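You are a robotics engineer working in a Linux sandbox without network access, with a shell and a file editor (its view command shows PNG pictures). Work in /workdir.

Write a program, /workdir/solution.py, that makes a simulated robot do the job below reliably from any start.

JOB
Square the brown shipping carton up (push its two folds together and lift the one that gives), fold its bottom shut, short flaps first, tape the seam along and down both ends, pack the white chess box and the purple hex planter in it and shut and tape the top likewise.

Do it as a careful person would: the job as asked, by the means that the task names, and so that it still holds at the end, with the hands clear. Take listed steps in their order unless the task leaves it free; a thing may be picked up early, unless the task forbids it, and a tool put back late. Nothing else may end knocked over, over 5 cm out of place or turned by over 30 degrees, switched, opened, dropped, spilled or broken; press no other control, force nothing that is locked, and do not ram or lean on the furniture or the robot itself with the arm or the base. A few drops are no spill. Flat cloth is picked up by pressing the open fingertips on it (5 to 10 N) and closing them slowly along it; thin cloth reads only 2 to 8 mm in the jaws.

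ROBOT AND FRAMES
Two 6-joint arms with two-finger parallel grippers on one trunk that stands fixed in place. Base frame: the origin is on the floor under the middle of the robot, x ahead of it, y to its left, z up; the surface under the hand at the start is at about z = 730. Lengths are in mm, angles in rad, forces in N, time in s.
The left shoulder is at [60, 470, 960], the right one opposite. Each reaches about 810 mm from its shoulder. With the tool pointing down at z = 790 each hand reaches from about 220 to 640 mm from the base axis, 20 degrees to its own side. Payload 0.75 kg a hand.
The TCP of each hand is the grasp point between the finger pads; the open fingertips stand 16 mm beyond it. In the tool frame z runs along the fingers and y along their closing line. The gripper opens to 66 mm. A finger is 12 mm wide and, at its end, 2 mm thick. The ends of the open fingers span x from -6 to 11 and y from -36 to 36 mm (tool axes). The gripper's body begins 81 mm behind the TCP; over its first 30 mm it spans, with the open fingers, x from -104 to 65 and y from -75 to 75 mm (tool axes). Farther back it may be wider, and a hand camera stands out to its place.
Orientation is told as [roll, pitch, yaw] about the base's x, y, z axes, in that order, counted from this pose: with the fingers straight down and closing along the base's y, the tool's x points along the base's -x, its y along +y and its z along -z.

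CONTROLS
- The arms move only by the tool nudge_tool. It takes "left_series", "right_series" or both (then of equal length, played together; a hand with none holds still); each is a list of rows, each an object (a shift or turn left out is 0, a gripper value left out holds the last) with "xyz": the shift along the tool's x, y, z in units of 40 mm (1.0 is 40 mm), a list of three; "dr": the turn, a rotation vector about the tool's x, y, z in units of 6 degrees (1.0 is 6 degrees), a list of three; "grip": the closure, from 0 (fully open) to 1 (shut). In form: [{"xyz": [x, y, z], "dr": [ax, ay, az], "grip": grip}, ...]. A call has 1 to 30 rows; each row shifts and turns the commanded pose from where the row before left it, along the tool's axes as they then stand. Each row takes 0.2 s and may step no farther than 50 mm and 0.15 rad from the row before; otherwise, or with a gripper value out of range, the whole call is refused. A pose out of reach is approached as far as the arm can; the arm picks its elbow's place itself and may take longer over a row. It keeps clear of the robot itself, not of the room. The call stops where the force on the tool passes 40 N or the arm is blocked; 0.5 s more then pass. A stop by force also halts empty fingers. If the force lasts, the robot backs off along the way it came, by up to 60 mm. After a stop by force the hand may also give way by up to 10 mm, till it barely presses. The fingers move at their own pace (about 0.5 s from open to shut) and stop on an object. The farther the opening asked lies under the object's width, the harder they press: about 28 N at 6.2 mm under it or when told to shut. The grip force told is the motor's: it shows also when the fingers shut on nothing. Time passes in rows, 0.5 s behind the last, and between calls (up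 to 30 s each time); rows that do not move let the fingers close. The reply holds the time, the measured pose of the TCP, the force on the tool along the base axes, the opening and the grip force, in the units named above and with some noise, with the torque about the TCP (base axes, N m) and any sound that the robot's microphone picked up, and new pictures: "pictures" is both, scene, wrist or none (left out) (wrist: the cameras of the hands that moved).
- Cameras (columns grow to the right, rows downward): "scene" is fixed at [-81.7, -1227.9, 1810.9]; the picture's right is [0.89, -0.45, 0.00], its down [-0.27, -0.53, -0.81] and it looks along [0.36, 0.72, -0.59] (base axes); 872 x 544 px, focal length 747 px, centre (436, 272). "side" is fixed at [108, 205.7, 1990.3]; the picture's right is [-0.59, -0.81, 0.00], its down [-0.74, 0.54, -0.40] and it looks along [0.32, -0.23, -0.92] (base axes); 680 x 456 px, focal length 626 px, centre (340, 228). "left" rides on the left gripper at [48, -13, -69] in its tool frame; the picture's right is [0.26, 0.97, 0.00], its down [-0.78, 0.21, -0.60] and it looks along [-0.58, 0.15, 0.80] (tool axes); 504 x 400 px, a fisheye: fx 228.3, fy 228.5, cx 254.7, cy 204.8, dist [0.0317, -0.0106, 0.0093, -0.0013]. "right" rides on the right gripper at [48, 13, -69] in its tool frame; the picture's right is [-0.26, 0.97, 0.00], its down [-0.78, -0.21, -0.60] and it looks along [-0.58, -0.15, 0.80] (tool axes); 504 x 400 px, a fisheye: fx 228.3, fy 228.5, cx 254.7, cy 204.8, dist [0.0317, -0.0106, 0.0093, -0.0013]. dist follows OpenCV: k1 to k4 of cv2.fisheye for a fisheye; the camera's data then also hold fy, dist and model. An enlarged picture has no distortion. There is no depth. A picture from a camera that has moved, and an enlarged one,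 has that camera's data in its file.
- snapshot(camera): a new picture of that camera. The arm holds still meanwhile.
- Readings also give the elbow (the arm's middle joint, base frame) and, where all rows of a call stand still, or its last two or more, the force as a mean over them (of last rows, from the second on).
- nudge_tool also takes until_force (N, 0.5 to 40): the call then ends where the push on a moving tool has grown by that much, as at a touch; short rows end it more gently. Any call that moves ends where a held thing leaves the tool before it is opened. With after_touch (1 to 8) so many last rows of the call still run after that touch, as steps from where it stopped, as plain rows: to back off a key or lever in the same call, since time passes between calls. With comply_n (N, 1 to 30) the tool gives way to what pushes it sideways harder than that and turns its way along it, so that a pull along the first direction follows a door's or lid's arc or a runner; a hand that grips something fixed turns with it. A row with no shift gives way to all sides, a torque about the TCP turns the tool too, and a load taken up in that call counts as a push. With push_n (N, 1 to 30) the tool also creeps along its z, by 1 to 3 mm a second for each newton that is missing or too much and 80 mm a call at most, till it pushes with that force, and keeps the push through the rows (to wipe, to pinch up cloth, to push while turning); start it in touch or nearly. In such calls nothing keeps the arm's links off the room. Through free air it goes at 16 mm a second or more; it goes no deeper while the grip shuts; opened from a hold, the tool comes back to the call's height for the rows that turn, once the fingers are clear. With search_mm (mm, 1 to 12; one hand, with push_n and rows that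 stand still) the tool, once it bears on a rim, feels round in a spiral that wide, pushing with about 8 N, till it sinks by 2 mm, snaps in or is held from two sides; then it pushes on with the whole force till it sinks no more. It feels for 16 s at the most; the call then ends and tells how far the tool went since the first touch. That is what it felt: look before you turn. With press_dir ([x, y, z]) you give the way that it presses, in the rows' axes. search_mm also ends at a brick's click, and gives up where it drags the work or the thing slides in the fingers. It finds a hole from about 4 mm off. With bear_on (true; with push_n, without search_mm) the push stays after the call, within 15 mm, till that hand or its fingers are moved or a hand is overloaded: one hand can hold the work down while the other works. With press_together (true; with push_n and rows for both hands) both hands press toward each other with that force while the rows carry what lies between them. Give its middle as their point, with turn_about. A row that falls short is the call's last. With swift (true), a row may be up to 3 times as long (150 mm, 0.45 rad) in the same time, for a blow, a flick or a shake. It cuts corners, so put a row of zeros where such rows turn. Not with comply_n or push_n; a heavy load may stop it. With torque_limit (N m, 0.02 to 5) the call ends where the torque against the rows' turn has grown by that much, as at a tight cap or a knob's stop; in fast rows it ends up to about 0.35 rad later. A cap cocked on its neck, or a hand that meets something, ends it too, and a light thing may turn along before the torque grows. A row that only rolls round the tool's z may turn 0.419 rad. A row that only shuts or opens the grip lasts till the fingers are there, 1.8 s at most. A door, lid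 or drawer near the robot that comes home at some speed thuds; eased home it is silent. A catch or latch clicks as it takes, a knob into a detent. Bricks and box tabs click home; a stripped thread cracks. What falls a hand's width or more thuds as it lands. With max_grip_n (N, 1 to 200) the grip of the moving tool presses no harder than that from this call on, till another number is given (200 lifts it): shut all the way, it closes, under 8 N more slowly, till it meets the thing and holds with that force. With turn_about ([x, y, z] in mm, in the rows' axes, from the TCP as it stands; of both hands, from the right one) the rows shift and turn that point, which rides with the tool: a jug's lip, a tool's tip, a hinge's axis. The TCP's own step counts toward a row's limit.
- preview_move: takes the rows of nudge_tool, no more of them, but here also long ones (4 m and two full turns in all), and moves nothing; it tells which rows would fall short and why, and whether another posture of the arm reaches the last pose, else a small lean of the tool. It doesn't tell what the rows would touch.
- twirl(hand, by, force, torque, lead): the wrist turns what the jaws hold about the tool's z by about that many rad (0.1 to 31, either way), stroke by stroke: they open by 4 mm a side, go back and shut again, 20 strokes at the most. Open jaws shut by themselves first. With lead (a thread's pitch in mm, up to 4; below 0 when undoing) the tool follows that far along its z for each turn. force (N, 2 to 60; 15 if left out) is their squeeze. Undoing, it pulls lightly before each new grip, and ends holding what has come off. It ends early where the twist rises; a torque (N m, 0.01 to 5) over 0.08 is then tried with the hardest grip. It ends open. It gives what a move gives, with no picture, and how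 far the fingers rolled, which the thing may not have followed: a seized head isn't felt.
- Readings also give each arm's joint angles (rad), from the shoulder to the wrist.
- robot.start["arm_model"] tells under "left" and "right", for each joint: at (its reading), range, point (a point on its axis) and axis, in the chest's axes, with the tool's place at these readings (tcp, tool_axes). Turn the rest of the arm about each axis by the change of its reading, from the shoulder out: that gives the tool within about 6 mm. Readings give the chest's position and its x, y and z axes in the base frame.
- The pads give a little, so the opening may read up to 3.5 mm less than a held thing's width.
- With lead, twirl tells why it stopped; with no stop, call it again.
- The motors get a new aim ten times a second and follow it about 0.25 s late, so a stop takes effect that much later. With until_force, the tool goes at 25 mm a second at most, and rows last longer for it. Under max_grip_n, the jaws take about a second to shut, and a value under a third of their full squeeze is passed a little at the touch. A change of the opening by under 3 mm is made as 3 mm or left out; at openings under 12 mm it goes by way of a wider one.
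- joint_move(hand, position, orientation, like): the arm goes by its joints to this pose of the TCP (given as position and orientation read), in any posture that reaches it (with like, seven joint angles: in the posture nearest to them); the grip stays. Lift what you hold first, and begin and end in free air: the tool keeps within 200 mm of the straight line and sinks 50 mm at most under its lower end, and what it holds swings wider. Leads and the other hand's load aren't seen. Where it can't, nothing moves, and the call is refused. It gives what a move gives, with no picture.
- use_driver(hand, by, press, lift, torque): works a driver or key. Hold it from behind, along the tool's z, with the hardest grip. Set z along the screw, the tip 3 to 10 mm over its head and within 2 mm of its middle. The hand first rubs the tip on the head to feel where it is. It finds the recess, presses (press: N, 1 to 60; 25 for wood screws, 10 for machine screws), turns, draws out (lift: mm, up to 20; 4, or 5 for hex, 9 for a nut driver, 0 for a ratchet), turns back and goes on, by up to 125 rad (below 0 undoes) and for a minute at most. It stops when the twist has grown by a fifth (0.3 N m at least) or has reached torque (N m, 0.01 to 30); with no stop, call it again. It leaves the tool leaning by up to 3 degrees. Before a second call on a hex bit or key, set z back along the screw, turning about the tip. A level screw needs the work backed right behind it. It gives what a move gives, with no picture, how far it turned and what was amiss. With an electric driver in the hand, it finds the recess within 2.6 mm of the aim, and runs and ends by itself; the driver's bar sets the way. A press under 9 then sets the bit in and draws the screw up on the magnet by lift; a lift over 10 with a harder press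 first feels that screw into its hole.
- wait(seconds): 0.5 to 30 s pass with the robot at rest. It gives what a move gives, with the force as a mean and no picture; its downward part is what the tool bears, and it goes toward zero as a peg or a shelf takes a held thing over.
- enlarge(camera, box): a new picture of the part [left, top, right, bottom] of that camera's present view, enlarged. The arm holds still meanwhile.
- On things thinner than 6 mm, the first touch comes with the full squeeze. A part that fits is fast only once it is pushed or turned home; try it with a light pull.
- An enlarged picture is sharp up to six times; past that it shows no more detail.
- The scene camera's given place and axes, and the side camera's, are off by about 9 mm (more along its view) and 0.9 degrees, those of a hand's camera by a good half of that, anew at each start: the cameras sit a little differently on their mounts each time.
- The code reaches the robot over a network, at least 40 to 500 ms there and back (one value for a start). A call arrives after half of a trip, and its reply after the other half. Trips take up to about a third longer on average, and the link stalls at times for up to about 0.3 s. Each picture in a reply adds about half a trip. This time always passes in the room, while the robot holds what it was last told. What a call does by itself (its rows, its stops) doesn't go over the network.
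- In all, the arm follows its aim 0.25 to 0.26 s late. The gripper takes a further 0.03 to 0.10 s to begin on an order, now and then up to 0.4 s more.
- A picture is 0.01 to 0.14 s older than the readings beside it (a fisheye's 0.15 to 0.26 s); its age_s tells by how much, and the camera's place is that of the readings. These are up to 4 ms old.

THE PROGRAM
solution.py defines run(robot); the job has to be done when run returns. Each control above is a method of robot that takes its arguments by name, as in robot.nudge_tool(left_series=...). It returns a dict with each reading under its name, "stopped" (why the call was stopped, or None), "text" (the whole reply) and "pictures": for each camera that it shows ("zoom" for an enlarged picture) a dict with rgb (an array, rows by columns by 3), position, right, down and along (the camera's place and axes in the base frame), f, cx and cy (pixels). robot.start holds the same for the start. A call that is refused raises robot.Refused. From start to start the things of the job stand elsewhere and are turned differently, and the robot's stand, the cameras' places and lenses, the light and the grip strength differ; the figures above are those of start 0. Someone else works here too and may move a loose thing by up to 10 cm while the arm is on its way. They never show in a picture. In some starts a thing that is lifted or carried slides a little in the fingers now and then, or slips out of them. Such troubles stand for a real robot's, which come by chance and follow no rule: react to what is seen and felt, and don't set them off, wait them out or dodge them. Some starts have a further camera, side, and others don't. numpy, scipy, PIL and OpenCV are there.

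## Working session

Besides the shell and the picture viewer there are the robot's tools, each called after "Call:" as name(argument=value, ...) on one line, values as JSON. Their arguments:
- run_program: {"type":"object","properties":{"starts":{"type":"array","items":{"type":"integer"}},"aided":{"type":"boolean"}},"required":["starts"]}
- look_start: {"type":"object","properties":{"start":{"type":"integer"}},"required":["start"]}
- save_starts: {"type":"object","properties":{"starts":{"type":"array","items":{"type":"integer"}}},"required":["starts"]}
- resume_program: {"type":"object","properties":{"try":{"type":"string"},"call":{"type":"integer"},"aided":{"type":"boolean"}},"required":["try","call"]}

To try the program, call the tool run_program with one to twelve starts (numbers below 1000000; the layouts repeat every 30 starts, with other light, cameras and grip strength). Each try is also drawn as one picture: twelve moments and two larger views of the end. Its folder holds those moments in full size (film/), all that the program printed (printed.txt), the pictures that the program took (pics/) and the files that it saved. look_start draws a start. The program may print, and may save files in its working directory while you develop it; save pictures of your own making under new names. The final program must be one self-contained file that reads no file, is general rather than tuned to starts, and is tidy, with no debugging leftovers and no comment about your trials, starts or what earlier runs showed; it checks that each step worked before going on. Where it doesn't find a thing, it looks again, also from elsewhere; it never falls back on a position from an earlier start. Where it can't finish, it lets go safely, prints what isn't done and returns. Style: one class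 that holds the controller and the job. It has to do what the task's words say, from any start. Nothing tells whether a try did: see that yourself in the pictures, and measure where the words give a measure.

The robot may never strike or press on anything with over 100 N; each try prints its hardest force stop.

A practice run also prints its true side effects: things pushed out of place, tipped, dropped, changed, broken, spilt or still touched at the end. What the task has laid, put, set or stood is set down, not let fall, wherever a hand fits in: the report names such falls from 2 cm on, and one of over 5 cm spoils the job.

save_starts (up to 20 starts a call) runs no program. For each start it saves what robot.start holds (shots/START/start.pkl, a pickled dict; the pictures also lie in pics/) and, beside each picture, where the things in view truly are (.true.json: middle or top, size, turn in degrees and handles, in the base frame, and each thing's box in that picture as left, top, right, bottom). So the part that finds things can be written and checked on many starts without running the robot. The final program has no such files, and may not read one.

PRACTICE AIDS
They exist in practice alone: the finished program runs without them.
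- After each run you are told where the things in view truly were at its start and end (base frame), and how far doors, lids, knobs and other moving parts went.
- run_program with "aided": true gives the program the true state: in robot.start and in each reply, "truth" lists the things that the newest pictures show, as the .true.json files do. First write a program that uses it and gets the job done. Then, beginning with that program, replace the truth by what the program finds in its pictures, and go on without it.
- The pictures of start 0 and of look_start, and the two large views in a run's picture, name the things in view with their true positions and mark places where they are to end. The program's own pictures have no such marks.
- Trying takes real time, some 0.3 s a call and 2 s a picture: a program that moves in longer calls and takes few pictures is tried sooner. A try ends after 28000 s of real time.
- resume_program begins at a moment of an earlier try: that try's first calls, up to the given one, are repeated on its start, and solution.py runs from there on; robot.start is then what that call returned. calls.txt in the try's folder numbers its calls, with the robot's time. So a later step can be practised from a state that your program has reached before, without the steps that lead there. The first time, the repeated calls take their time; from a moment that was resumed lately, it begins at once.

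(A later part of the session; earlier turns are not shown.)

```bash
cd /workdir && cat src/30_survey.py src/40_carry.py
```

```text
    # ------------------------------------------------------------------ the survey

    # Joint angles from which the hands look at the table; they differ enough to tell each joint's error.
    SURVEY = {"left": ((0.96, 0.35, 1.45, -0.64, 1.35, -1.7), (0.86, 0.92, 0.8, -0.08, 0.64, -2.09),
                       (1.3, 0.97, 0.86, -1.24, 0.52, -2.5), (1.27, 0.4, 1.76, -1.21, 0.99, -0.37),
                       (1.27, 0.48, 1.44, 0.44, 0.75, 0.81), (0.75, 0.97, 0.7, 0.83, 1.63, 0.13),
                       (0.61, 0.78, 1.24, 1.18, 1.41, -0.17)),
              "right": ((0.72, 0.89, 0.81, -0.12, 1.36, 2.46), (1.21, 0.01, 2.11, -0.23, 1.37, 0.42),
                        (0.98, 0.11, 2.55, -2.64, 0.78, -1.41), (1.06, 0.84, 1.16, -1.08, 1.62, -1.55),
                        (0.08, 0, 2.31, -0.38, 0.43, -1.54), (-0.02, 0, 2.03, -0.74, 0.66, -2.12),
                        (-0.13, 0.54, 1.63, 0.82, 1.87, -0.18))}
    ERROR_SPREAD = vec(0.02, 0.02, 0.02, 0.05, 0.05, 0.035, 7, 7, 7, 0.01, 0.01, 0.01)
    FLAT_MIDDLE = TABLE + 6.3

    def park(self, hand):
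        self.travel(hand, Way(self.SHOULDER[hand] + vec(270, 0, 90), DOWN, 0))

    def survey(self):
        views = []
        self.park("right")
        for hand in HANDS:
            for q in self.SURVEY[hand]:
                if self.clearance(hand, q + self.errors[hand][:6]) > 0:
                    self.travel(hand, Way(*self.forward(hand, q + self.errors[hand][:6]), 0))
                    views.append(self.look(hand))
            self.park(hand)
        return views

    def flat(self, x, y, yaw):
        return Carton(vec(x, y, self.FLAT_MIDDLE), turn(Z, yaw), 2.0, np.zeros((2, 4)))

    def face_slots(self, views, place):
        """Turns a flat's place by half a turn where its dark slots lie on the other side of its middle."""
        flat = self.flat(*place)
        slots = vec([[(side * 35 + x, y, 5) for x in range(-6, 7) for y in (-105, -90, -75, -60, 60, 75, 90, 105)]
                     for side in (-1, 1)])
        depth = np.zeros(2)
        for view in views:
            colours, seen = self.colours([view], flat.p + slots @ flat.R.T)
            light, seen = colours.mean(-1).reshape(2, 13, 8), seen.reshape(2, 13, 8).all(1)
            depth += ((light.max(1) - light.min(1)) * seen).sum(1)
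        return place + vec(0, 0, 180 * (depth[1] > depth[0]))

    def calibrate(self, views):
        """Finds the errors of the joints' readings and of the cameras' mounts, and where the flat lies."""
        own = []
        for hand in HANDS:
            taken = [view for view in views if view.hand == hand]
            mean = SimpleNamespace(**vars(taken[0]))
            mean.colour = np.log(np.mean([np.exp(view.colour) for view in taken], 0))
            self.mask(mean, hand_hides=False)
            own.append(mean)
            self.errors[hand][6:] = self.fit(
                [mean], lambda x: [(self.mount(hand, x), self.fingers(mean.width, self.FINGER))], np.zeros(6),
                self.ERROR_SPREAD[6:], (32, 24, 16, 10, 6, 4)).x
            for view in taken:
                self.mask(view)
            self.learn_tone(hand, taken)

        def stage(x):
            errors, panels = {"left": x[:12], "right": x[12:24]}, self.panels(self.flat(*x[24:]))
            return ([(self.camera(view.hand, view.q, errors[view.hand]), panels) for view in views]
                    + [(self.mount(view.hand, errors[view.hand][6:]), self.fingers(view.width, self.FINGER))
                       for view in own])

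        places = self.spot("carton", views)
        if not places:
            raise Unfinished("the flat carton isn't to be seen")
        place = places[0]
        for reaches, slack in (((48, 40, 32, 24, 16, 10, 6), vec([1] * 6 + [0.1] * 6)), ((8, 6, 4, 3, 3), 1)):
            spread = np.concatenate([self.ERROR_SPREAD * slack, self.ERROR_SPREAD * slack, (40, 40, 15)])
            found = self.fit(views + own, stage, np.concatenate([*self.errors.values(), place]), spread, reaches)
            self.errors = {"left": found.x[:12], "right": found.x[12:24]}
            place = self.face_slots(views, found.x[24:])
        for hand in HANDS:
            self.goal[hand] = Way(*self.pose(hand))
        return self.flat(*place), found

    def take_stock(self):
        """Looks the table over, calibrates the arms and finds the things."""
        self.anchor()
        self.things = {"back of the table": [Part(block(300, 540, height), vec(x, -215, TABLE + height / 2), np.eye(3), None)
                                             for x, height in ((785, 90), (840, 280))],
                       "unseen things": [Part(block(900, 1800, 60), vec(450, 0, TABLE + 30), np.eye(3), None)]}
        for _ in range(3):
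            views = self.survey()
            flat, found = self.calibrate(views)
            if found.share > 0.8 and found.shares.min() > 0.55:
                break
        else:
            raise Unfinished("the pictures of the flat carton don't agree")
        self.note_carton(flat)
        for name in self.SHAPES:
            if not self.locate(name, views):
                self.find(name, HANDS[name == "tape gun"])
        del self.things["unseen things"]

    # ------------------------------------------------------------------ taking and carrying

    # The opening at which the fingers hold each thing, and how hard they may press it.
    HOLDS = {"chess box": (51, 18), "planter": (47, 12), "tape gun": (22, 200)}

    @staticmethod
    def holding(place, grip):
        """The hand's pose for a thing in this place; grip is that pose in the thing's axes."""
        return Way(place.p + place.R @ grip.p, place.R @ grip.R)

    def holds(self, hand, name):
        return abs(self.width(hand) - self.HOLDS[name][0]) < 8

    def take(self, name, hand, grips, ahead):
        """Grasps a thing by the (cost, grip) that best suits it and the places that ahead lists for it."""
        for _ in range(6):
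            place = self.places[name]
            plans = []
            for cost, grip in grips:
                way = self.holding(place, grip)
                plans += [(cost + more, [Way(way.p - way.R[:, 2] * 55, way.R, 0), way]
                           + [self.holding(later, grip) for later in places]) for more, places in ahead(place)]
            above, way, *later = self.choose(hand, plans, (name, "table", "carton"))
            grip = Way((way.p - place.p) @ place.R, place.R.T @ way.R)
            self.travel(hand, above)
            if not self.locate(name, [self.look(hand)], place.p):
                self.find(name, hand)
                continue
            now = self.holding(self.places[name], grip)
            if norm(now.p - way.p) > 15 or norm(twist(now.R.T @ way.R)) > 0.15:
                continue
            self.move(**{hand: Way(now.p - now.R[:, 2] * 36, now.R)})
            self.settle(hand)
            if self.move(**{hand: now}, step=12):
                self.grip(hand, 1, self.HOLDS[name][1])
                if self.holds(hand, name):
                    self.bear(name, hand, grip)
                    self.grasps[name] = grip
                    return grip, later
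            self.let_go(hand)
            self.find(name, hand)
        raise Unfinished(f"the {name} can't be grasped")

    def bear(self, name, hand, grip):
        """Notes that a thing now rides with a hand."""
        self.things.pop(name, None)
        self.carried[hand] = name
        balls = []
        for part in self.SHAPES[name]:
            half = part.body.half
            radius, count = np.sort(half)[1] + 3, int(np.ceil(half.max() / np.sort(half)[1]))
            along = part.R[:, half.argmax()] * max(half.max() - radius * 0.7, 0)
            balls += [(*((part.p + along * share - grip.p) @ grip.R), radius)
                      for share in (np.linspace(-1, 1, count) if count > 1 else [0])]
        self.held[hand] = vec(balls)

    def see_held(self, name, hand, view, grip, spread, turns=((0, 0),)):
        """How a thing lies in a hand, where it swivels, twists and slides; None if the picture doesn't show it."""
        camera = self.mount(hand, self.errors[hand][6:])

        def made(x):
            return Way(grip.p + x[:3], spin(np.radians(x[3:])) @ grip.R)

        def stage(x):
            p, R = made(x)[:2]
            return [(camera, self.placed(name, -p @ R, R.T))]

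        found = max((self.fit([view], stage, vec(0, 0, 0, 0, *turned), vec(spread), (32, 24, 16, 10, 6, 4, 3))
                     for turned in turns), key=lambda found: found.count)
        self.last = found
        return made(found.x) if found.share > 0.45 else None

    def emptied(self, hand):
        self.carried[hand], self.held[hand], self.load[hand], self.point[hand] = None, np.zeros((0, 4)), None, self.FINGERTIP

    def check_hands(self):
        """Raises Slipped where the fingers have shut on the thing that they were carrying."""
        for hand, name in self.carried.items():
            if name and self.width(hand) < self.HOLDS[name][0] - 12:
                self.note(name, self.pose(hand)[0] * LEVEL + Z * TABLE, self.places[name].R)
                self.emptied(hand)
                log("SLIP", name, self.pose(hand)[0], self.reading["clock"])
                raise Slipped(f"the {name} has slipped out of the {hand} hand")

    def let_go(self, hand, back=55):
        self.emptied(hand)
        self.grip(hand, 0)
        self.move(**{hand: self.shifted(hand, -self.goal[hand].R[:, 2] * back)}, step=20)

    def clear_table(self):
        """Moves the two things that are to be packed to either side of the room that the hands need."""
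        names = sorted(("chess box", "planter"), key=lambda name: self.places[name].p[0])
        spots = dict(zip(names, (vec(290, 195, TABLE), vec(510, 195, TABLE))))
        if norm(self.places[names[1]].p - spots[names[0]]) < norm(self.places[names[0]].p - spots[names[1]]):
            names.reverse()
        for name, other in (names, names[::-1]):
            for _ in range(6):
                place = self.places[name]
                if norm(place.p - spots[name]) < 25 and (name == "planter" or abs(place.R[0, 0]) < 0.3):
                    break
                try:
                    self.shift(name, "left", spots[name], self.places[other].p)
                except Unfinished:
                    self.park("left")
                    self.shift(name, "right", spots[name], self.places[other].p)
                    self.park("right")
            else:
                raise Unfinished(f"the {name} can't be moved aside")

    def shift(self, name, hand, spot, obstacle):
        """Carries a thing to a spot close above the table; where that is out of reach, a little toward the middle."""
        yaws, offsets = ((0, 180), (0, -30, 30)) if name == "chess box" else (range(0, 360, 60), (0,))
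        grips = [(abs(tilt) + 3 * abs(lean) + abs(offset) / 2,
                  Way(vec(offset, 0, 29 + abs(lean) / 3), turn(Z, yaw) @ turn(Y, tilt) @ turn(X, lean) @ DOWN))
                 for yaw in yaws for offset in offsets for tilt in range(-48, 49, 12) for lean in range(-20, 21, 10)]

        def ahead(place):
            across = wrap(90 - heading(place.R[:, 0]), 180)
            turns = (across, across - 180 * np.sign(across)) if name == "chess box" else (0, -40, 40)
            nearer = place.p + 70 * unit(vec(400, 130, TABLE) - place.p)
            for cost, end, by in [(abs(by) / 10, spot, by) for by in turns] + [(300, nearer, 0)]:
                line = place.p + (end - place.p) * np.linspace(0, 1, 7)[:, None]
                lift = Z * (48 if np.linalg.norm(line[1:] - obstacle, axis=1).min() < 95 else 16)
                yield cost, [*(Way(p + lift, turn(Z, by * k / 6) @ place.R) for k, p in enumerate(line)),
                             Way(end + Z, turn(Z, by) @ place.R)]

        grip, ways = self.take(name, hand, grips, ahead)
        with suppress(Slipped):
            if self.move(**{hand: ways[:-1]}, step=25):
                self.move(**{hand: ways[-1]}, step=10)
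        p, R = self.pose(hand)
        self.note(name, (p - R @ grip.R.T @ grip.p) * LEVEL + Z * TABLE, turn(Z, heading(R @ grip.R[0])))
        self.let_go(hand)
        if not self.locate(name, [self.look(hand)], self.places[name].p):
            self.find(name, hand)
```

```bash
cd /workdir && cat src/50_flat.py src/60_flaps.py
```

```text
    # ------------------------------------------------------------------ from flat to standing

    FLAT_PLACE, FLAT_HEADING = vec(412, -165, 0), -90.0

    def see_flat(self):
        views = []
        for side in (vec(-0.2, -0.3, 1), vec(-0.5, 0.2, 1), vec(0.2, -0.6, 1)):
            views.append(self.peek("right", self.carton.p, side, 320))
            found = self.fit_carton(views, self.carton)
            for place in self.spot("carton", views)[:int(found.share < 0.8)]:
                place[2] -= 180 * round((place[2] - heading(self.carton.R[:, 0])) / 180)
                found = self.fit_carton(views, self.flat(*place))
            if found.share > 0.8 and found.count > 50:
                return self.note_carton(found.carton)
        raise Unfinished("the flat carton isn't to be seen")

    def pressing(self, hand, points):
        """The poses in which shut fingers, leaning no more than they must, pass through these points."""
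        out = unit((np.mean(points, 0) - self.SHOULDER[hand]) * LEVEL)
        frames = [(tilt, frame(out * sin(tilt) - Z * cos(tilt), np.cross(Z, out))) for tilt in (12, 20, 28, 36, 44)]
        return self.choose(hand, [(tilt, [self.at_tip(p, R, 1) for p in points]) for tilt, R in frames])

    def slide_flat(self, spots, to, by):
        """Presses on the flat at spots (by hand, from its middle), and so moves it and turns it."""
        middle = self.carton.p * LEVEL + Z * (TABLE + 12)
        ways = {h: self.pressing(h, [middle + (to - middle) * LEVEL * share + turn(Z, by * share) @ spot
                                     for share in np.linspace(0, 1, 5)]) for h, spot in spots.items()}
        for h, (first, *_) in ways.items():
            self.travel(h, first._replace(p=first.p + Z * 35))
        if self.move(**{h: w[0]._replace(push=-Z * 9) for h, w in ways.items()}, step=12):
            self.move(**{h: [way._replace(push=-Z * 9) for way in w] for h, w in ways.items()}, step=16)
        self.move(**{h: [self.shifted(h, Z * z) for z in (0, 2, 5, 10, 45)] for h in ways})
        self.note_carton(self.flat(*to[:2], heading(self.carton.R[:, 0]) + by))

    def arrange_flat(self):
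        """Lays the flat between the hands, its bottom flaps toward the robot."""
        for _ in range(14):
            by, off = wrap(self.FLAT_HEADING - heading(self.carton.R[:, 0])), (self.carton.p - self.FLAT_PLACE) * LEVEL
            if abs(by) < 5 and abs(off[0]) < 15 and abs(off[1]) < 30:
                return
            if abs(by) < 5 or norm(off - Y * 40) > 70:
                self.slide_flat({"right": np.zeros(3)}, self.FLAT_PLACE + Y * 40 * (abs(by) >= 5), 0)
            else:
                stroke = by / np.ceil(abs(by) / 55)
                line = toward(90 - stroke / 2)
                self.slide_flat({"left": line * 100, "right": line * -80}, self.FLAT_PLACE + Y * 40 * (stroke != by), stroke)
                self.travel("left", Way(vec(400, 150, 920), DOWN))
            self.see_flat()
        raise Unfinished("the flat carton can't be laid straight")

    def see_carton(self, hand, sides, distance=300, angles=(), **freedom):
        """Looks at the carton from these sides, and from more till the pictures agree with one shape and place."""
        views = [self.peek(hand, self.carton.p + Z * 30, side, distance) for side in sides]
        guesses = [self.carton._replace(angle=angle) for angle in angles or [self.carton.angle]]
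        best = self.fit_carton(views, guesses[0], **freedom, reaches=(36, 24, 16, 10, 6, 4, 3))
        for side in (Z, turn(Z, 60) @ sides[0], turn(Z, -60) @ sides[0], None):
            if best.share > 0.7:
                self.note_carton(best.carton)
                return views
            if side is not None:
                views.append(self.peek(hand, self.carton.p, side, distance + 60))
                points = self.grid(self.carton.p[2] - TABLE)
                card = self.likeness(views, points, self.MARKS["carton"][0]) > 0
                card &= np.linalg.norm(points - self.carton.p, axis=-1) < 300
                middle = points[card].mean(0) if card.any() else self.carton.p
                best = max((self.fit_carton(views, guess, **freedom, reaches=(40, 32, 24, 16, 10, 6))
                            for guess in [best.carton, *guesses, *(guess._replace(p=middle) for guess in guesses)]),
                           key=lambda found: found.share)
                best = self.fit_carton(views, best.carton, **freedom)
        raise Unfinished("the carton isn't as expected")

    def bar_left_fold(self):
        """Plants the left fingertips on the table beside the left fold."""
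        u = self.carton.R[:, 0]
        fold = (self.carton.p - u * (self.LENGTH + self.WIDTH * cos(self.carton.angle)) / 2) * LEVEL + Z * TABLE
        above, near, planted = self.choose("left", [
            (0, [self.at_tip(fold - u * gap + Z * z, frame(u * sin(40) - Z * cos(40), side * u), 1)
                 for gap, z in ((30, 35), (10, 9), (10, 1))]) for side in (1, -1)])
        self.travel("left", above)
        self.move(left=near, step=12)
        self.move(left=planted._replace(push=-Z * 7), step=4)

    def fork(self, crease, angle, tilt, push, out=0, up=0, inner=False):
        """The open right hand at the right fold, with the walls at an angle; its outer fingertip is on the fold."""
        u = self.carton.R[:, 0]
        R = frame(-u * sin(tilt) - Z * cos(tilt), -u)
        fold = crease + (u * cos(angle) + Z * sin(angle)) * self.WIDTH
        return Way(fold + u * out + Z * up - R @ vec(2.5, 33 if inner else -33, 16), R, 0, push)

    # For each try at opening the flat: how high above the table the right finger meets the fold, and its push.
    OPENINGS = ((8.5, 8), (7.3, 9), (9.6, 9), (8.5, 11), (6.3, 10), (10.6, 10), (7.5, 12), (9.5, 12))

    def lift_right_fold(self):
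        """Pushes the two folds together and lifts the right one till the walls part; gives the crease below it."""
        u, start, planted = self.carton.R[:, 0], self.carton.angle, self.goal["left"]
        up, lifted = -4 if start < 10 else -8, np.clip(start + 15, 32, 87)

        def crease():
            middle = self.carton.p * LEVEL + Z * (TABLE + self.PLY)
            return middle + u * ((self.tip("left") - middle) @ u + self.LENGTH + 3)

        def edge():
            p, R = self.pose("right")
            return p + R @ vec(2.5, -33, 16)

        def bracing(force):
            return planted._replace(push=planted.push + u * force * 0.6)

        self.travel("right", self.fork(crease(), start, 22, None, 32, 30))
        for height, force in self.OPENINGS if start < 10 else ((None, 2),):
            for _ in range(3):
                self.move(left=planted, right=self.fork(crease(), start, 22, None, 28, up), step=10)
                self.settle("right", 0.8)
                self.move(left=[planted, bracing(force)], step=6,
                          right=[self.fork(crease(), start, 22, push, out, up) for push, out in ((None, 4), (-u * force, -6))])
                miss = edge()[2] - TABLE - height if height else 0
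                self.probe(f"pushed {up:.1f} z{edge()[2]-TABLE:.1f}")
                if abs(miss) < 1.2:
                    break
                up = np.clip(up - 0.7 * miss, -8, 2)
            before = norm(edge() - self.tip("left"))
            self.move(right=[self.fork(crease(), start + (lifted - start) * share, 22, -u * force * (1 - share ** 2 / 2), 0, up)
                             for share in (0.25, 0.5, 0.75, 1)], left=bracing(force / 2), step=5)
            shortened = before - norm(edge() - self.tip("left"))
            self.probe(f"lifted {shortened:.1f}")
            if start >= 10 or 6 < shortened < 22:
                self.move(left=planted)
                return crease(), lifted
            if shortened < 14:
                self.move(right=[self.fork(crease(), angle, 22, None, out) for angle, out in ((16, 7), (4, 4), (3, 28))], step=12)
            else:
                self.move(right=self.fork(crease(), start, 22, None, 28, 30))
        raise Unfinished("the flat carton doesn't open")

    def overfold(self, crease, start):
        """Leads the right fold round till the walls stand square, and presses them on to their stop to set the creases."""
        u = self.carton.R[:, 0]
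        self.move(right=[self.fork(crease, angle, min(22, 43 - angle * 0.35), -u * 1.5, 0, -4)
                         for angle in np.linspace(start, 89, 6)[1:]], step=8)
        self.move(right=self.fork(crease, 89, 6, -Z * 13, -65, self.PLY, inner=True), step=4)
        self.probe("pressed")
        self.move(left=[self.shifted("left", by) for by in (Z * 12, Z * 50 - u * 60, Z * 130 - u * 170)], step=25)
        self.probe("left off")
        self.move(right=[self.fork(crease, angle, 4, -Z * press, -65, self.PLY, inner=True)
                         for angle, press in ((98, 12), (107, 9), (116, 6), (125, 5), (135, 5), (135, 9))], step=10)
        self.probe("over")
        self.call("wait", seconds=4)
        self.move(right=[self.fork(crease, angle, 4, None, -65, self.PLY + up, inner=True)
                         for angle, up in ((134, 0), (122, 2), (110, 6), (100, 14), (95, 50))], step=12)
        self.probe("released")
        self.note_carton(self.rested(self.carton._replace(p=crease - u * self.LENGTH / 2, angle=86.0)))

    def square(self):
        for _ in range(6):
            self.bar_left_fold()
            astray = self.tip("left")[1] - self.FLAT_PLACE[1] - 190
            if astray > 45:
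                self.move(left=[self.shifted("left", Z * 8), self.shifted("left", Z * 8 - Y * astray),
                                self.shifted("left", Z * 130)], step=15)
                self.note_carton(self.carton._replace(p=self.carton.p - Y * (astray - 10)))
            else:
                self.overfold(*self.lift_right_fold())
            self.see_carton("right", [vec(-1, -0.2, 0.8), vec(-0.2, -0.6, 1)], angles=(self.carton.angle, 60, 30), angle=15)
            if self.carton.angle > 85:
                return
        raise Unfinished("the carton doesn't stay square")

    WORK_PLACE, WORK_HEADING = vec(350, -125, 0), -42.0

    def stand_up(self):
        """Pinches the upper wall through the near opening, and stands the tube on its far flaps."""
        tube = self.carton
        u, v, _ = tube.R.T
        edge = self.hinges(tube)[3][0] - v * 120.5

        def hook(inward, height, tilt):
            along, up = v * cos(tilt) - Z * sin(tilt), v * sin(tilt) + Z * cos(tilt)
            return Way(edge + v * inward + Z * height - along * 16 + up * 33, frame(along, -up), 0)

        def raised(share, height):
            M = turn(Z, wrap(self.WORK_HEADING - heading(u)) * max(0, 2 * share - 1)) @ turn(-u, 90 * min(1, 2 * share))
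            return self.rested(tube._replace(p=tube.p + (self.WORK_PLACE - tube.p) * share, R=M @ tube.R), height)

        grip = Way((edge + v * 72 - tube.p) @ tube.R, tube.R.T @ frame(v, -Z))
        self.travel("right", hook(-20, 60, 46))
        self.move(right=hook(-20, -22, 40), step=20)
        self.settle("right")
        self.move(right=[hook(10, -25, 34), hook(45, -26, 24), hook(80, -25, 14)], step=15)
        self.grip("right", 1)
        self.probe("pinched")
        self.move(right=[self.holding(raised(share, 26), grip) for share in np.linspace(0.1, 1, 19)], step=25)
        self.probe("raised")
        self.move(right=self.holding(raised(1, -1), grip), step=8)
        self.grip("right", 0.6)
        self.move(right=self.shifted("right", Z * 120))
        self.note_carton(raised(1, 0))
        self.see_standing()

    # ------------------------------------------------------------------ the flaps

    def upper_end(self):
        return int(self.carton.R[2, 1] > 0)

    def rim(self):
        """The middle of the standing carton's rim, and the ways along its seam (to the left) and across it."""
        along = self.carton.R[:, 0] * np.sign(self.carton.R[:, 0] @ toward(125))
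        return self.carton.p + Z * 50.5, along, np.cross(along, Z)

    def folded(self, walls, angle):
        """The carton with the upper flaps on these walls at an angle."""
        flaps = self.carton.flaps.copy()
        flaps[self.upper_end(), walls] = angle
        return self.carton._replace(flaps=flaps)

    def see_standing(self, hand="right", walls=()):
        """Updates the standing carton's place and squareness, and measures how far the flaps on these walls are folded."""
        near = unit((self.SHOULDER[hand] - self.carton.p) * LEVEL)
        views = self.see_carton(hand, [Z + 0.7 * turn(Z, bearing) @ near for bearing in (-40, 50)], 290, angle=2)
        for wall in walls:
            guesses = [self.folded(wall, angle) for angle in (5, 25, 45, 65, 88)]
            doubt = 0.01 + 8 * (guesses[0].flaps != guesses[1].flaps)
            found = [self.fit_carton(views, guess, flaps=doubt, reaches=(10, 6, 4, 3)) for guess in guesses]
            log("   flap", wall, [(round(f.carton.flaps[self.upper_end(), wall]), int(f.score)) for f in found])
            self.note_carton(max(found, key=lambda found: found.score).carton)
        return self.carton.flaps[self.upper_end()]

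    def fold(self, wall, path):
        """Runs a finger's back over a flap's edge and follows it inward.

        The path gives that finger's tip: how far inward of and above the crease, its tilt, the grip's closure,
        and the force with which it presses down so that the carton doesn't slide.
        """
        middle, out, _, half = self.hinges(self.carton)[wall]
        crease = middle + Z * half - out * self.PLY / 2

        def way(inward, height, tilt, grip, press, side, skew):
            ahead = turn(Z, skew) @ out
            along, across = ahead * sin(tilt) - Z * cos(tilt), -ahead * cos(tilt) - Z * sin(tilt)
            return self.at_tip(crease - out * inward + Z * height - across * 33 * (1 - grip), frame(along, side * across),
                               grip, -Z * press)

        skews = (0,) if wall < 2 else range(-45, 46, 15)
        ways = self.choose("right", [(abs(skew) / 3, [way(*step, side, skew) for step in path])
                                     for side in (1, -1) for skew in skews])
        self.travel("right", ways[0]._replace(p=ways[0].p + Z * 25))
        self.move(right=ways[0], step=15)
        self.settle("right")
        self.move(right=ways[1:], step=10)
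        self.probe(f"folded {wall}")

    def fold_short_flap(self, wall):
        """Folds a short flap in and pinches it against its wall, so that it springs back no farther than level."""
        self.fold(wall, [(-42, 68, 45, 0, 0), (-39, 60, 45, 0, 9), (-28, 55, 45, 0, 8), (-8, 47, 45, 0, 4),
                         (16, 38, 45, 0, 3), (36, 22, 38, 0, 2), (45, 5, 22, 0, 2), (40, -10, 8, 0, 2), (32, -22, 0, 0, 2),
                         (20, -22, 0, 0.45, 0), (8, -22, 0, 0.75, 0), (5, -22, 0, 1, 0)])
        self.grip("right", 0.5)
        self.move(right=self.shifted("right", Z * 125))
        self.note_carton(self.folded(wall, 88))

    def fold_long_flap(self, wall):
        self.fold(wall, [(-42, 68, 46, 0, 0), (-39, 60, 46, 0, 15), (-28, 55, 46, 0, 14), (-8, 47, 46, 0, 8),
                         (14, 38, 45, 0, 6), (30, 24, 35, 0, 6), (43, 11, 25, 0, 6), (48, 2, 18, 0, 7)])
        inward = -self.hinges(self.carton)[wall][1]
        self.move(right=[self.shifted("right", by) for by in (Z * 28 - inward * 4, Z * 75 - inward * 18)], step=20)
        self.note_carton(self.folded(wall, 43))

    def fold_flaps(self):
        """Folds the short flaps level, then the long ones as far as they stay."""
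        _, along, across = self.rim()
        outward = [hinge[1] for hinge in self.hinges(self.carton)]
        order = sorted((0, 1), key=lambda wall: -outward[wall] @ along) + sorted((2, 3), key=lambda wall: outward[wall] @ across)
        for wall in order:
            fold, enough = (self.fold_short_flap, 72) if wall < 2 else (self.fold_long_flap, 34)
            for _ in range(5):
                if self.carton.flaps[self.upper_end(), wall] > enough:
                    break
                fold(wall)
                self.see_standing("right", [wall])
            else:
                raise Unfinished("a flap doesn't stay folded")
```

```bash
cd /workdir && cat src/70_tape.py src/80_flip.py
```

```text
    # ------------------------------------------------------------------ the tape

    END = LENGTH / 2 + PLY
    # The stretches of the tape: the roller's station for each piece that sticks, the gun's pitch, and its force.
    STRETCHES = ((-END - vec(48, 33, 16), -55, 2.6), (17.5 * np.arange(12) - 103, 10, 6.5), (END + vec(10, 30, 47), 62, 2.6))
    # For each pass over a stretch: how far ahead of its stations and how far beside the seam the roller aims.
    PASSES = ((0, 0), (-5, 0), (0, 8), (0, -8))

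    def take_gun(self):
        """Grasps the gun by the front of its handle and lifts it; gives the hand's pose for laying it back."""
        self.find("tape gun", "right")
        grips = [(3 * abs(skew) + 3 * abs(tilt - 40),
                  Way(vec(-78, -26.4, 27), turn(Z, skew) @ turn(Y, -tilt) @ DOWN @ turn(Z, 180)))
                 for skew in range(-12, 13, 2) for tilt in (28, 32, 36, 40)]
        grip, lifted = self.take("tape gun", "right", grips, lambda place: [(0, [Way(place.p + Z * 110, place.R)])])
        self.gun_home = self.gun_home or self.places["tape gun"]
        self.in_hand(grip)
        self.move(right=lifted, step=12)
        self.see_gun()
        return self.holding(self.gun_home, grip)

    def put_gun(self, home):
        """Lays the gun down, nose first, where it was found."""
        self.travel("right", Way(home.p + Z * 110, home.R), 25)
        self.move(right=Way(home.p - Z * 3, home.R), step=8)
        self.note("tape gun", *self.gun_home[:2])
        self.let_go("right")

    def in_hand(self, grip, free=True):
        """Notes how the gun lies in the right hand; while it hangs free, the hand's tilt is to follow its swivel."""
        self.gun = grip
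        self.bear("tape gun", "right", grip)
        self.point["right"], self.load["right"] = (self.ROLLER - grip.p) @ grip.R, ((Z * 29 - grip.p) @ grip.R, 1)
        if free:
            self.swivel = np.degrees(np.arctan2(grip.R[0, 2], -grip.R[2, 2]))

    def see_gun(self, free=True):
        turns = ((0, 0), (-12, 0), (12, 0), (0, 7), (0, -7))[:5 if free else 1]
        self.in_hand(self.see_held("tape gun", "right", self.look("right"), self.gun, (6, 1.5, 4, 4, 10, 5), turns)
                     or self.gun, free)

    def track_carton(self):
        """Follows the carton, which gives a little, by the camera or the fingertips of the hand that holds it."""
        if self.pinned is not None:
            self.note_carton(self.carton._replace(p=self.pinned + self.tip("left") * LEVEL))
            return
        found = self.fit_carton([self.look("left")], self.carton, reaches=(40, 32, 24, 16, 10, 6, 4))
        self.note_carton(found.carton if found.share > 0.66 and found.count > 25 else self.carton)

    def on_seam(self, s):
        """The point of the seam that lies s from its middle, and the way outward; past the ends, s runs down the walls."""
        middle, along, _ = self.rim()
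        down = max(abs(s) - self.END, 0)
        return middle + along * np.clip(s, -self.END, self.END) + Z * (self.PLY - down), along * np.sign(s) if down else Z

    def station(self, s, pitch, force=0, gap=0, aside=0):
        """The right hand's pose with the roller on the seam; pitch is how far the gun's nose points back along it."""
        (point, out), (_, along, across) = self.on_seam(s), self.rim()
        nose, back = -Z * cos(pitch) - along * sin(pitch), Z * sin(pitch) - along * cos(pitch)
        R = frame(across * cos(self.swivel) + nose * sin(self.swivel), -back)
        return Way(point + across * aside + out * (self.ROLLER_RADIUS + gap) - R @ self.point["right"], R, None, -out * force)

    def hover(self, *stations):
        """Takes the roller through stations (s, pitch, gap) that lie off the card."""
        self.trim["right"] = np.zeros(3)
        self.move(right=[self.station(s, pitch, 0, gap) for s, pitch, gap in stations], step=12)

    def touch_down(self, s, pitch, force, aside):
        """Presses the roller on a station; gives the force that is felt just before the touch."""
        self.see_gun()
        self.track_carton()
        self.move(right=self.station(s, pitch, 0, 20, aside), step=12)
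        self.settle("right")
        self.move(right=self.station(s, pitch, 0, 12, aside), step=5)
        self.settle("right", axes=self.rim()[2][None])
        self.sounds, idle = [], self.felt("right")
        self.move(right=self.station(s, pitch, 0, -4, aside), step=5)
        self.trim["right"] += self.rim()[2] * force * (abs(s) < self.END)
        self.roller("touch")
        self.roll(s, pitch, force, aside, idle)
        if norm(np.cross(self.lag("right"), self.on_seam(s)[1])) > 4:
            self.roll(s, pitch, force, aside, idle)
        self.sounds = ["rip"][:self.rips()]
        return idle

    def roll(self, s, pitch, force, aside, idle):
        """Rolls on to a station, and corrects track and force from there on; tells whether the roller is on the card."""
        way = self.station(s, pitch, force, -4, aside)
        if not self.move(right=way, step=5):
            return False
        self.see_gun(free=False)
        inward, lag = unit(way.push), self.lag("right")
        amend = lag - inward * (lag @ inward)
        if abs(s) > self.END:
            slopes = self.leverage("right", self.true_angles("right"), self.point["right"]) @ inward
            amend += inward * 700 * (self.STIFFNESS @ slopes ** 2) * (force - (self.felt("right") - idle) @ inward)
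        self.trim["right"] = np.clip(self.trim["right"] + 0.6 * amend, -25, 25)
        self.roller(f"{s:.0f}")
        return lag @ inward > -10 and norm(lag) < 20

    def rips(self):
        """How often tape has been heard coming off the roll: once for each short stretch that sticks."""
        return sum(sound.count("rip") for sound in self.sounds)

    def hold_flaps(self, force):
        """Presses both long flaps level, with one finger on each; the fingers close as the flaps' edges near each other."""
        middle, along, across = self.rim()
        path = ((78, 0, 0), (52, 0, 0), (40, 0.03, 0.3), (32, 0.27, 0.5), (22, 0.44, 0.7), (11, 0.54, 0.85), (3, 0.56, 1))
        above, near, *pressing = self.choose("left", [
            (0, [self.at_tip(middle + along * 50 + Z * height, R, closure, -Z * force * share) for height, closure, share in path])
            for R in (frame(-along * sin(37) - Z * cos(37), side * across) for side in (1, -1)) if R[2, 0] < 0])
        self.travel("left", above)
        self.move(left=near, step=15)
        self.settle("left", 1.5)
        self.move(left=pressing, step=6)
        self.probe("held")
        self.pinned = None
        self.note_carton(self.folded([2, 3], 88))

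    def hold_side(self):
        """Presses on the carton beside the seam, out of the gun's way."""
        middle, along, across = self.rim()
        spot, ahead = middle + along * 65 + across * 54 + Z * self.PLY, -0.46 * along - 0.89 * across
        above, near, touching, pressing = self.choose("left", [
            (0, [self.at_tip(spot + Z * height, frame(ahead * sin(58) - Z * cos(58), side * np.cross(Z, ahead)), 1, -Z * force)
                 for height, force in ((60, 0), (18, 0), (-1, 0), (-1, 12))]) for side in (1, -1)])
        self.move(left=[self.shifted("left", by) for by in (Z * 10, Z * 50 + along * 50)], step=15)
        self.travel("left", above)
        self.move(left=near, step=15)
        self.settle("left")
        self.move(left=touching, step=8)
        self.pinned = self.carton.p - self.tip("left") * LEVEL + ahead * 5
        self.move(left=pressing, step=8)
        self.track_carton()

    def cut(self, s):
        """Tips the gun's blade into the tape till that snaps."""
        for pitch in (50, 42, 36, 30, 24):
            if not any("snap" in sound for sound in self.sounds):
                self.move(right=self.station(s, pitch, 2.5), step=8)
        self.hover((s, 35, 25))

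    def lay(self, stations, pitch, force):
        """Rolls over a stretch, pressing harder and creeping on where no tape is heard; the left hand makes way in time."""
        for ahead, aside in self.PASSES:
            self.hover((stations[0] + ahead, pitch, 22))
            idle = self.touch_down(stations[0] + ahead, pitch, force, aside)
            for count, s in enumerate(stations + ahead, 1):
                if self.pinned is None and s > -5:
                    self.hold_side()
                for harder, creep in ((1, 0), (1, 3), (1.2, 5), (1.4, 7), (1.6, 8)):
                    rolling = self.roll(min(s + creep, stations[-1] + 5), pitch, force * harder, aside, idle)
                    if self.rips() >= count or not rolling:
                        break
                if not rolling or self.rips() < max(count - 1, 1):
                    break
            if self.rips() >= len(stations):
                return self.cut(s) if s > self.END else self.hover((s, pitch, 22))
            self.hover((s, pitch, 22))

    def run_tape(self):
        """Tapes up one end, along the seam and down the other end."""
        first, seam, last = self.STRETCHES
        ready = self.station(-125, -45, 0, 70)
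        _, along, across = self.rim()
        self.travel("right", Way(ready.p + Z * 10 - across * 120, turn(along, 35) @ ready.R), 25)
        self.see_gun()
        self.hover((-125, -45, 60))
        self.lay(*first)
        self.hover((-109, -45, 22), (-108, -25, 22))
        self.lay(*seam)
        if self.pinned is not None:
            self.hover((90, 10, 22), (108, 40, 22), (109, 55, 22))
            self.lay(*last)
            self.hover((109, 35, 40), (100, 25, 70))

    def tape(self):
        """Does the taping and lays the gun back; where it slips out of the hand, takes it up again."""
        taped = False
        for _ in range(5):
            with suppress(Slipped):
                home = self.take_gun()
                self.mark("gun")
                if not taped:
                    self.run_tape()
                    taped = True
                return self.put_gun(home)
        raise Unfinished("the tape gun keeps slipping")

    def is_taped(self):
        """Whether the hands' cameras see the tape's colour, against the card beside it, all along the seam and its ends."""
        middle, along, across = self.rim()
        views = []
        for hand, end in zip(HANDS, (along, -along)):
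            views += [self.peek(hand, middle + end * 70 - Z * 15, Z + end * lean, 240) for lean in (0.3, 1.2)]
            self.park(hand)
        self.note_carton(self.fit_carton(views, self.carton, reaches=(36, 24, 16, 10, 6, 4, 3)).carton)
        shown = []
        for s in (*(-self.END - vec(45, 29, 13)), *(17.5 * np.arange(12) - 96.25), *(self.END + vec(13, 29, 45))):
            point, out = self.on_seam(s)
            points, best = point + across * vec(-8, 0, 8, -48, 48)[:, None], -1.0
            for view in views:
                pixels, weights = self.sighting(view, points)
                if weights.all() and unit(self.camera(view.hand, view.q)[0] - point) @ out > 0.3:
                    orange = self.pick(view.colour, pixels) @ vec(1, 0, -1)
                    best = max(best, orange[:3].mean() - orange[3:].max())
            shown.append(best)
        log("   tape", np.round(shown, 1))
        return min(shown) > 0.15

    def seal(self):
        """Shuts and tapes the end of the carton that is up."""
        for force in (19, 22, 22, 24):
            self.fold_flaps()
            self.mark("folded")
            self.park("right")
            self.see_standing("left")
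            self.hold_flaps(force)
            if self.see_standing("right", [2, 3])[2:].min() > 74:
                self.tape()
            self.move(left=[self.shifted("left", Z * z) for z in (10, 80)], step=20)
            self.note_carton(self.folded([2, 3], 88))
            if self.is_taped():
                return self.note_carton(self.folded([0, 1, 2, 3], 90))
            self.see_standing("right", [2, 3, 2])
        raise Unfinished("the tape doesn't hold the flaps shut")

    # ------------------------------------------------------------------ turning the carton over

    PACK_PLACE = vec(380, 0, 0)
    DIAGONAL = np.degrees(np.arctan2(WIDTH + 2 * PLY, LENGTH + 2 * PLY))

    def clasp(self, middle, azimuth, roll, force=0, back=0, tilt=23):
        """The open hands astride two opposite corners, rolled about the level diagonal between these (90 to -90)."""
        up = -np.cross(toward(azimuth), Z) * cos(roll) + Z * sin(roll)
        reach = np.hypot(self.LENGTH, self.WIDTH) / 2 + 5.5 - 33 * sin(2 * self.DIAGONAL) + back
        tilt, ways = tilt * sin(roll), {}
        for hand, ahead in zip(HANDS, (-toward(azimuth), toward(azimuth))):
            across = np.cross(ahead, up)
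            R = frame(ahead * cos(tilt) - up * sin(tilt), across)
            edge = vec(2.5 + 8.5 * np.clip(tilt / 9, -1, 1), 0, 16)
            ways[hand] = Way(middle - ahead * reach + across * 33 * cos(2 * self.DIAGONAL) - R @ edge, R, 0, ahead * force)
        return ways

    def move_both(self, poses, step):
        return self.move(**{hand: [pose[hand] for pose in poses] for hand in HANDS}, step=step)

    def flip(self, force=11):
        """Clasps the carton between both hands, lifts it, turns it bottom down and sets it down."""
        rim, along, _ = self.rim()
        middle, azimuth = rim - Z * 58, heading(along) - self.DIAGONAL
        for hand in HANDS:
            self.travel(hand, self.clasp(middle + Z * 25, azimuth, 90, back=70, tilt=28)[hand])
        self.move(**self.clasp(middle, azimuth, 90, back=14), step=20)
        for hand in HANDS:
            self.settle(hand)
        self.probe("near")
        self.move(**self.clasp(middle, azimuth, 90), step=6)
        self.probe("touch")
        self.move(**self.clasp(middle, azimuth, 90, force), step=6)
        self.probe("squeezed")
        lifted, end = middle + Z * 25, self.PACK_PLACE + Z * (middle[2] + 25)
        self.move_both([self.clasp(lifted + (end - lifted) * share, azimuth + (90 - azimuth) * share, 90, force)
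                        for share in np.linspace(0, 1, 5)], 15)
        self.probe("carried")
        for rolls in np.split(np.arange(82.5, -91, -7.5), 4):
            self.move_both([self.clasp(self.PACK_PLACE + Z * (TABLE + 25 + max(115 * sin(roll), -68 * sin(roll)) + 122 * cos(roll)),
                                       90, roll, force) for roll in rolls], 25)
            self.probe(f"rolled {rolls[-1]}")
        low = self.PACK_PLACE + Z * (TABLE + 70)
        self.move(**self.clasp(low - Z * 3, 90, -90, force), step=6)
        self.probe("down")
        self.move_both([self.clasp(low, 90, -90, back=back) for back in (0, 45)], 8)
        self.move(**self.clasp(low + Z * 60, 90, -90, back=90, tilt=30))
        self.probe("clear")
        M = turn(Y, 180) @ turn(Z, 90 - azimuth)
        self.note_carton(self.rested(self.carton._replace(p=self.PACK_PLACE, R=M @ self.carton.R)))
        self.park("right")
        self.see_standing("left")
```

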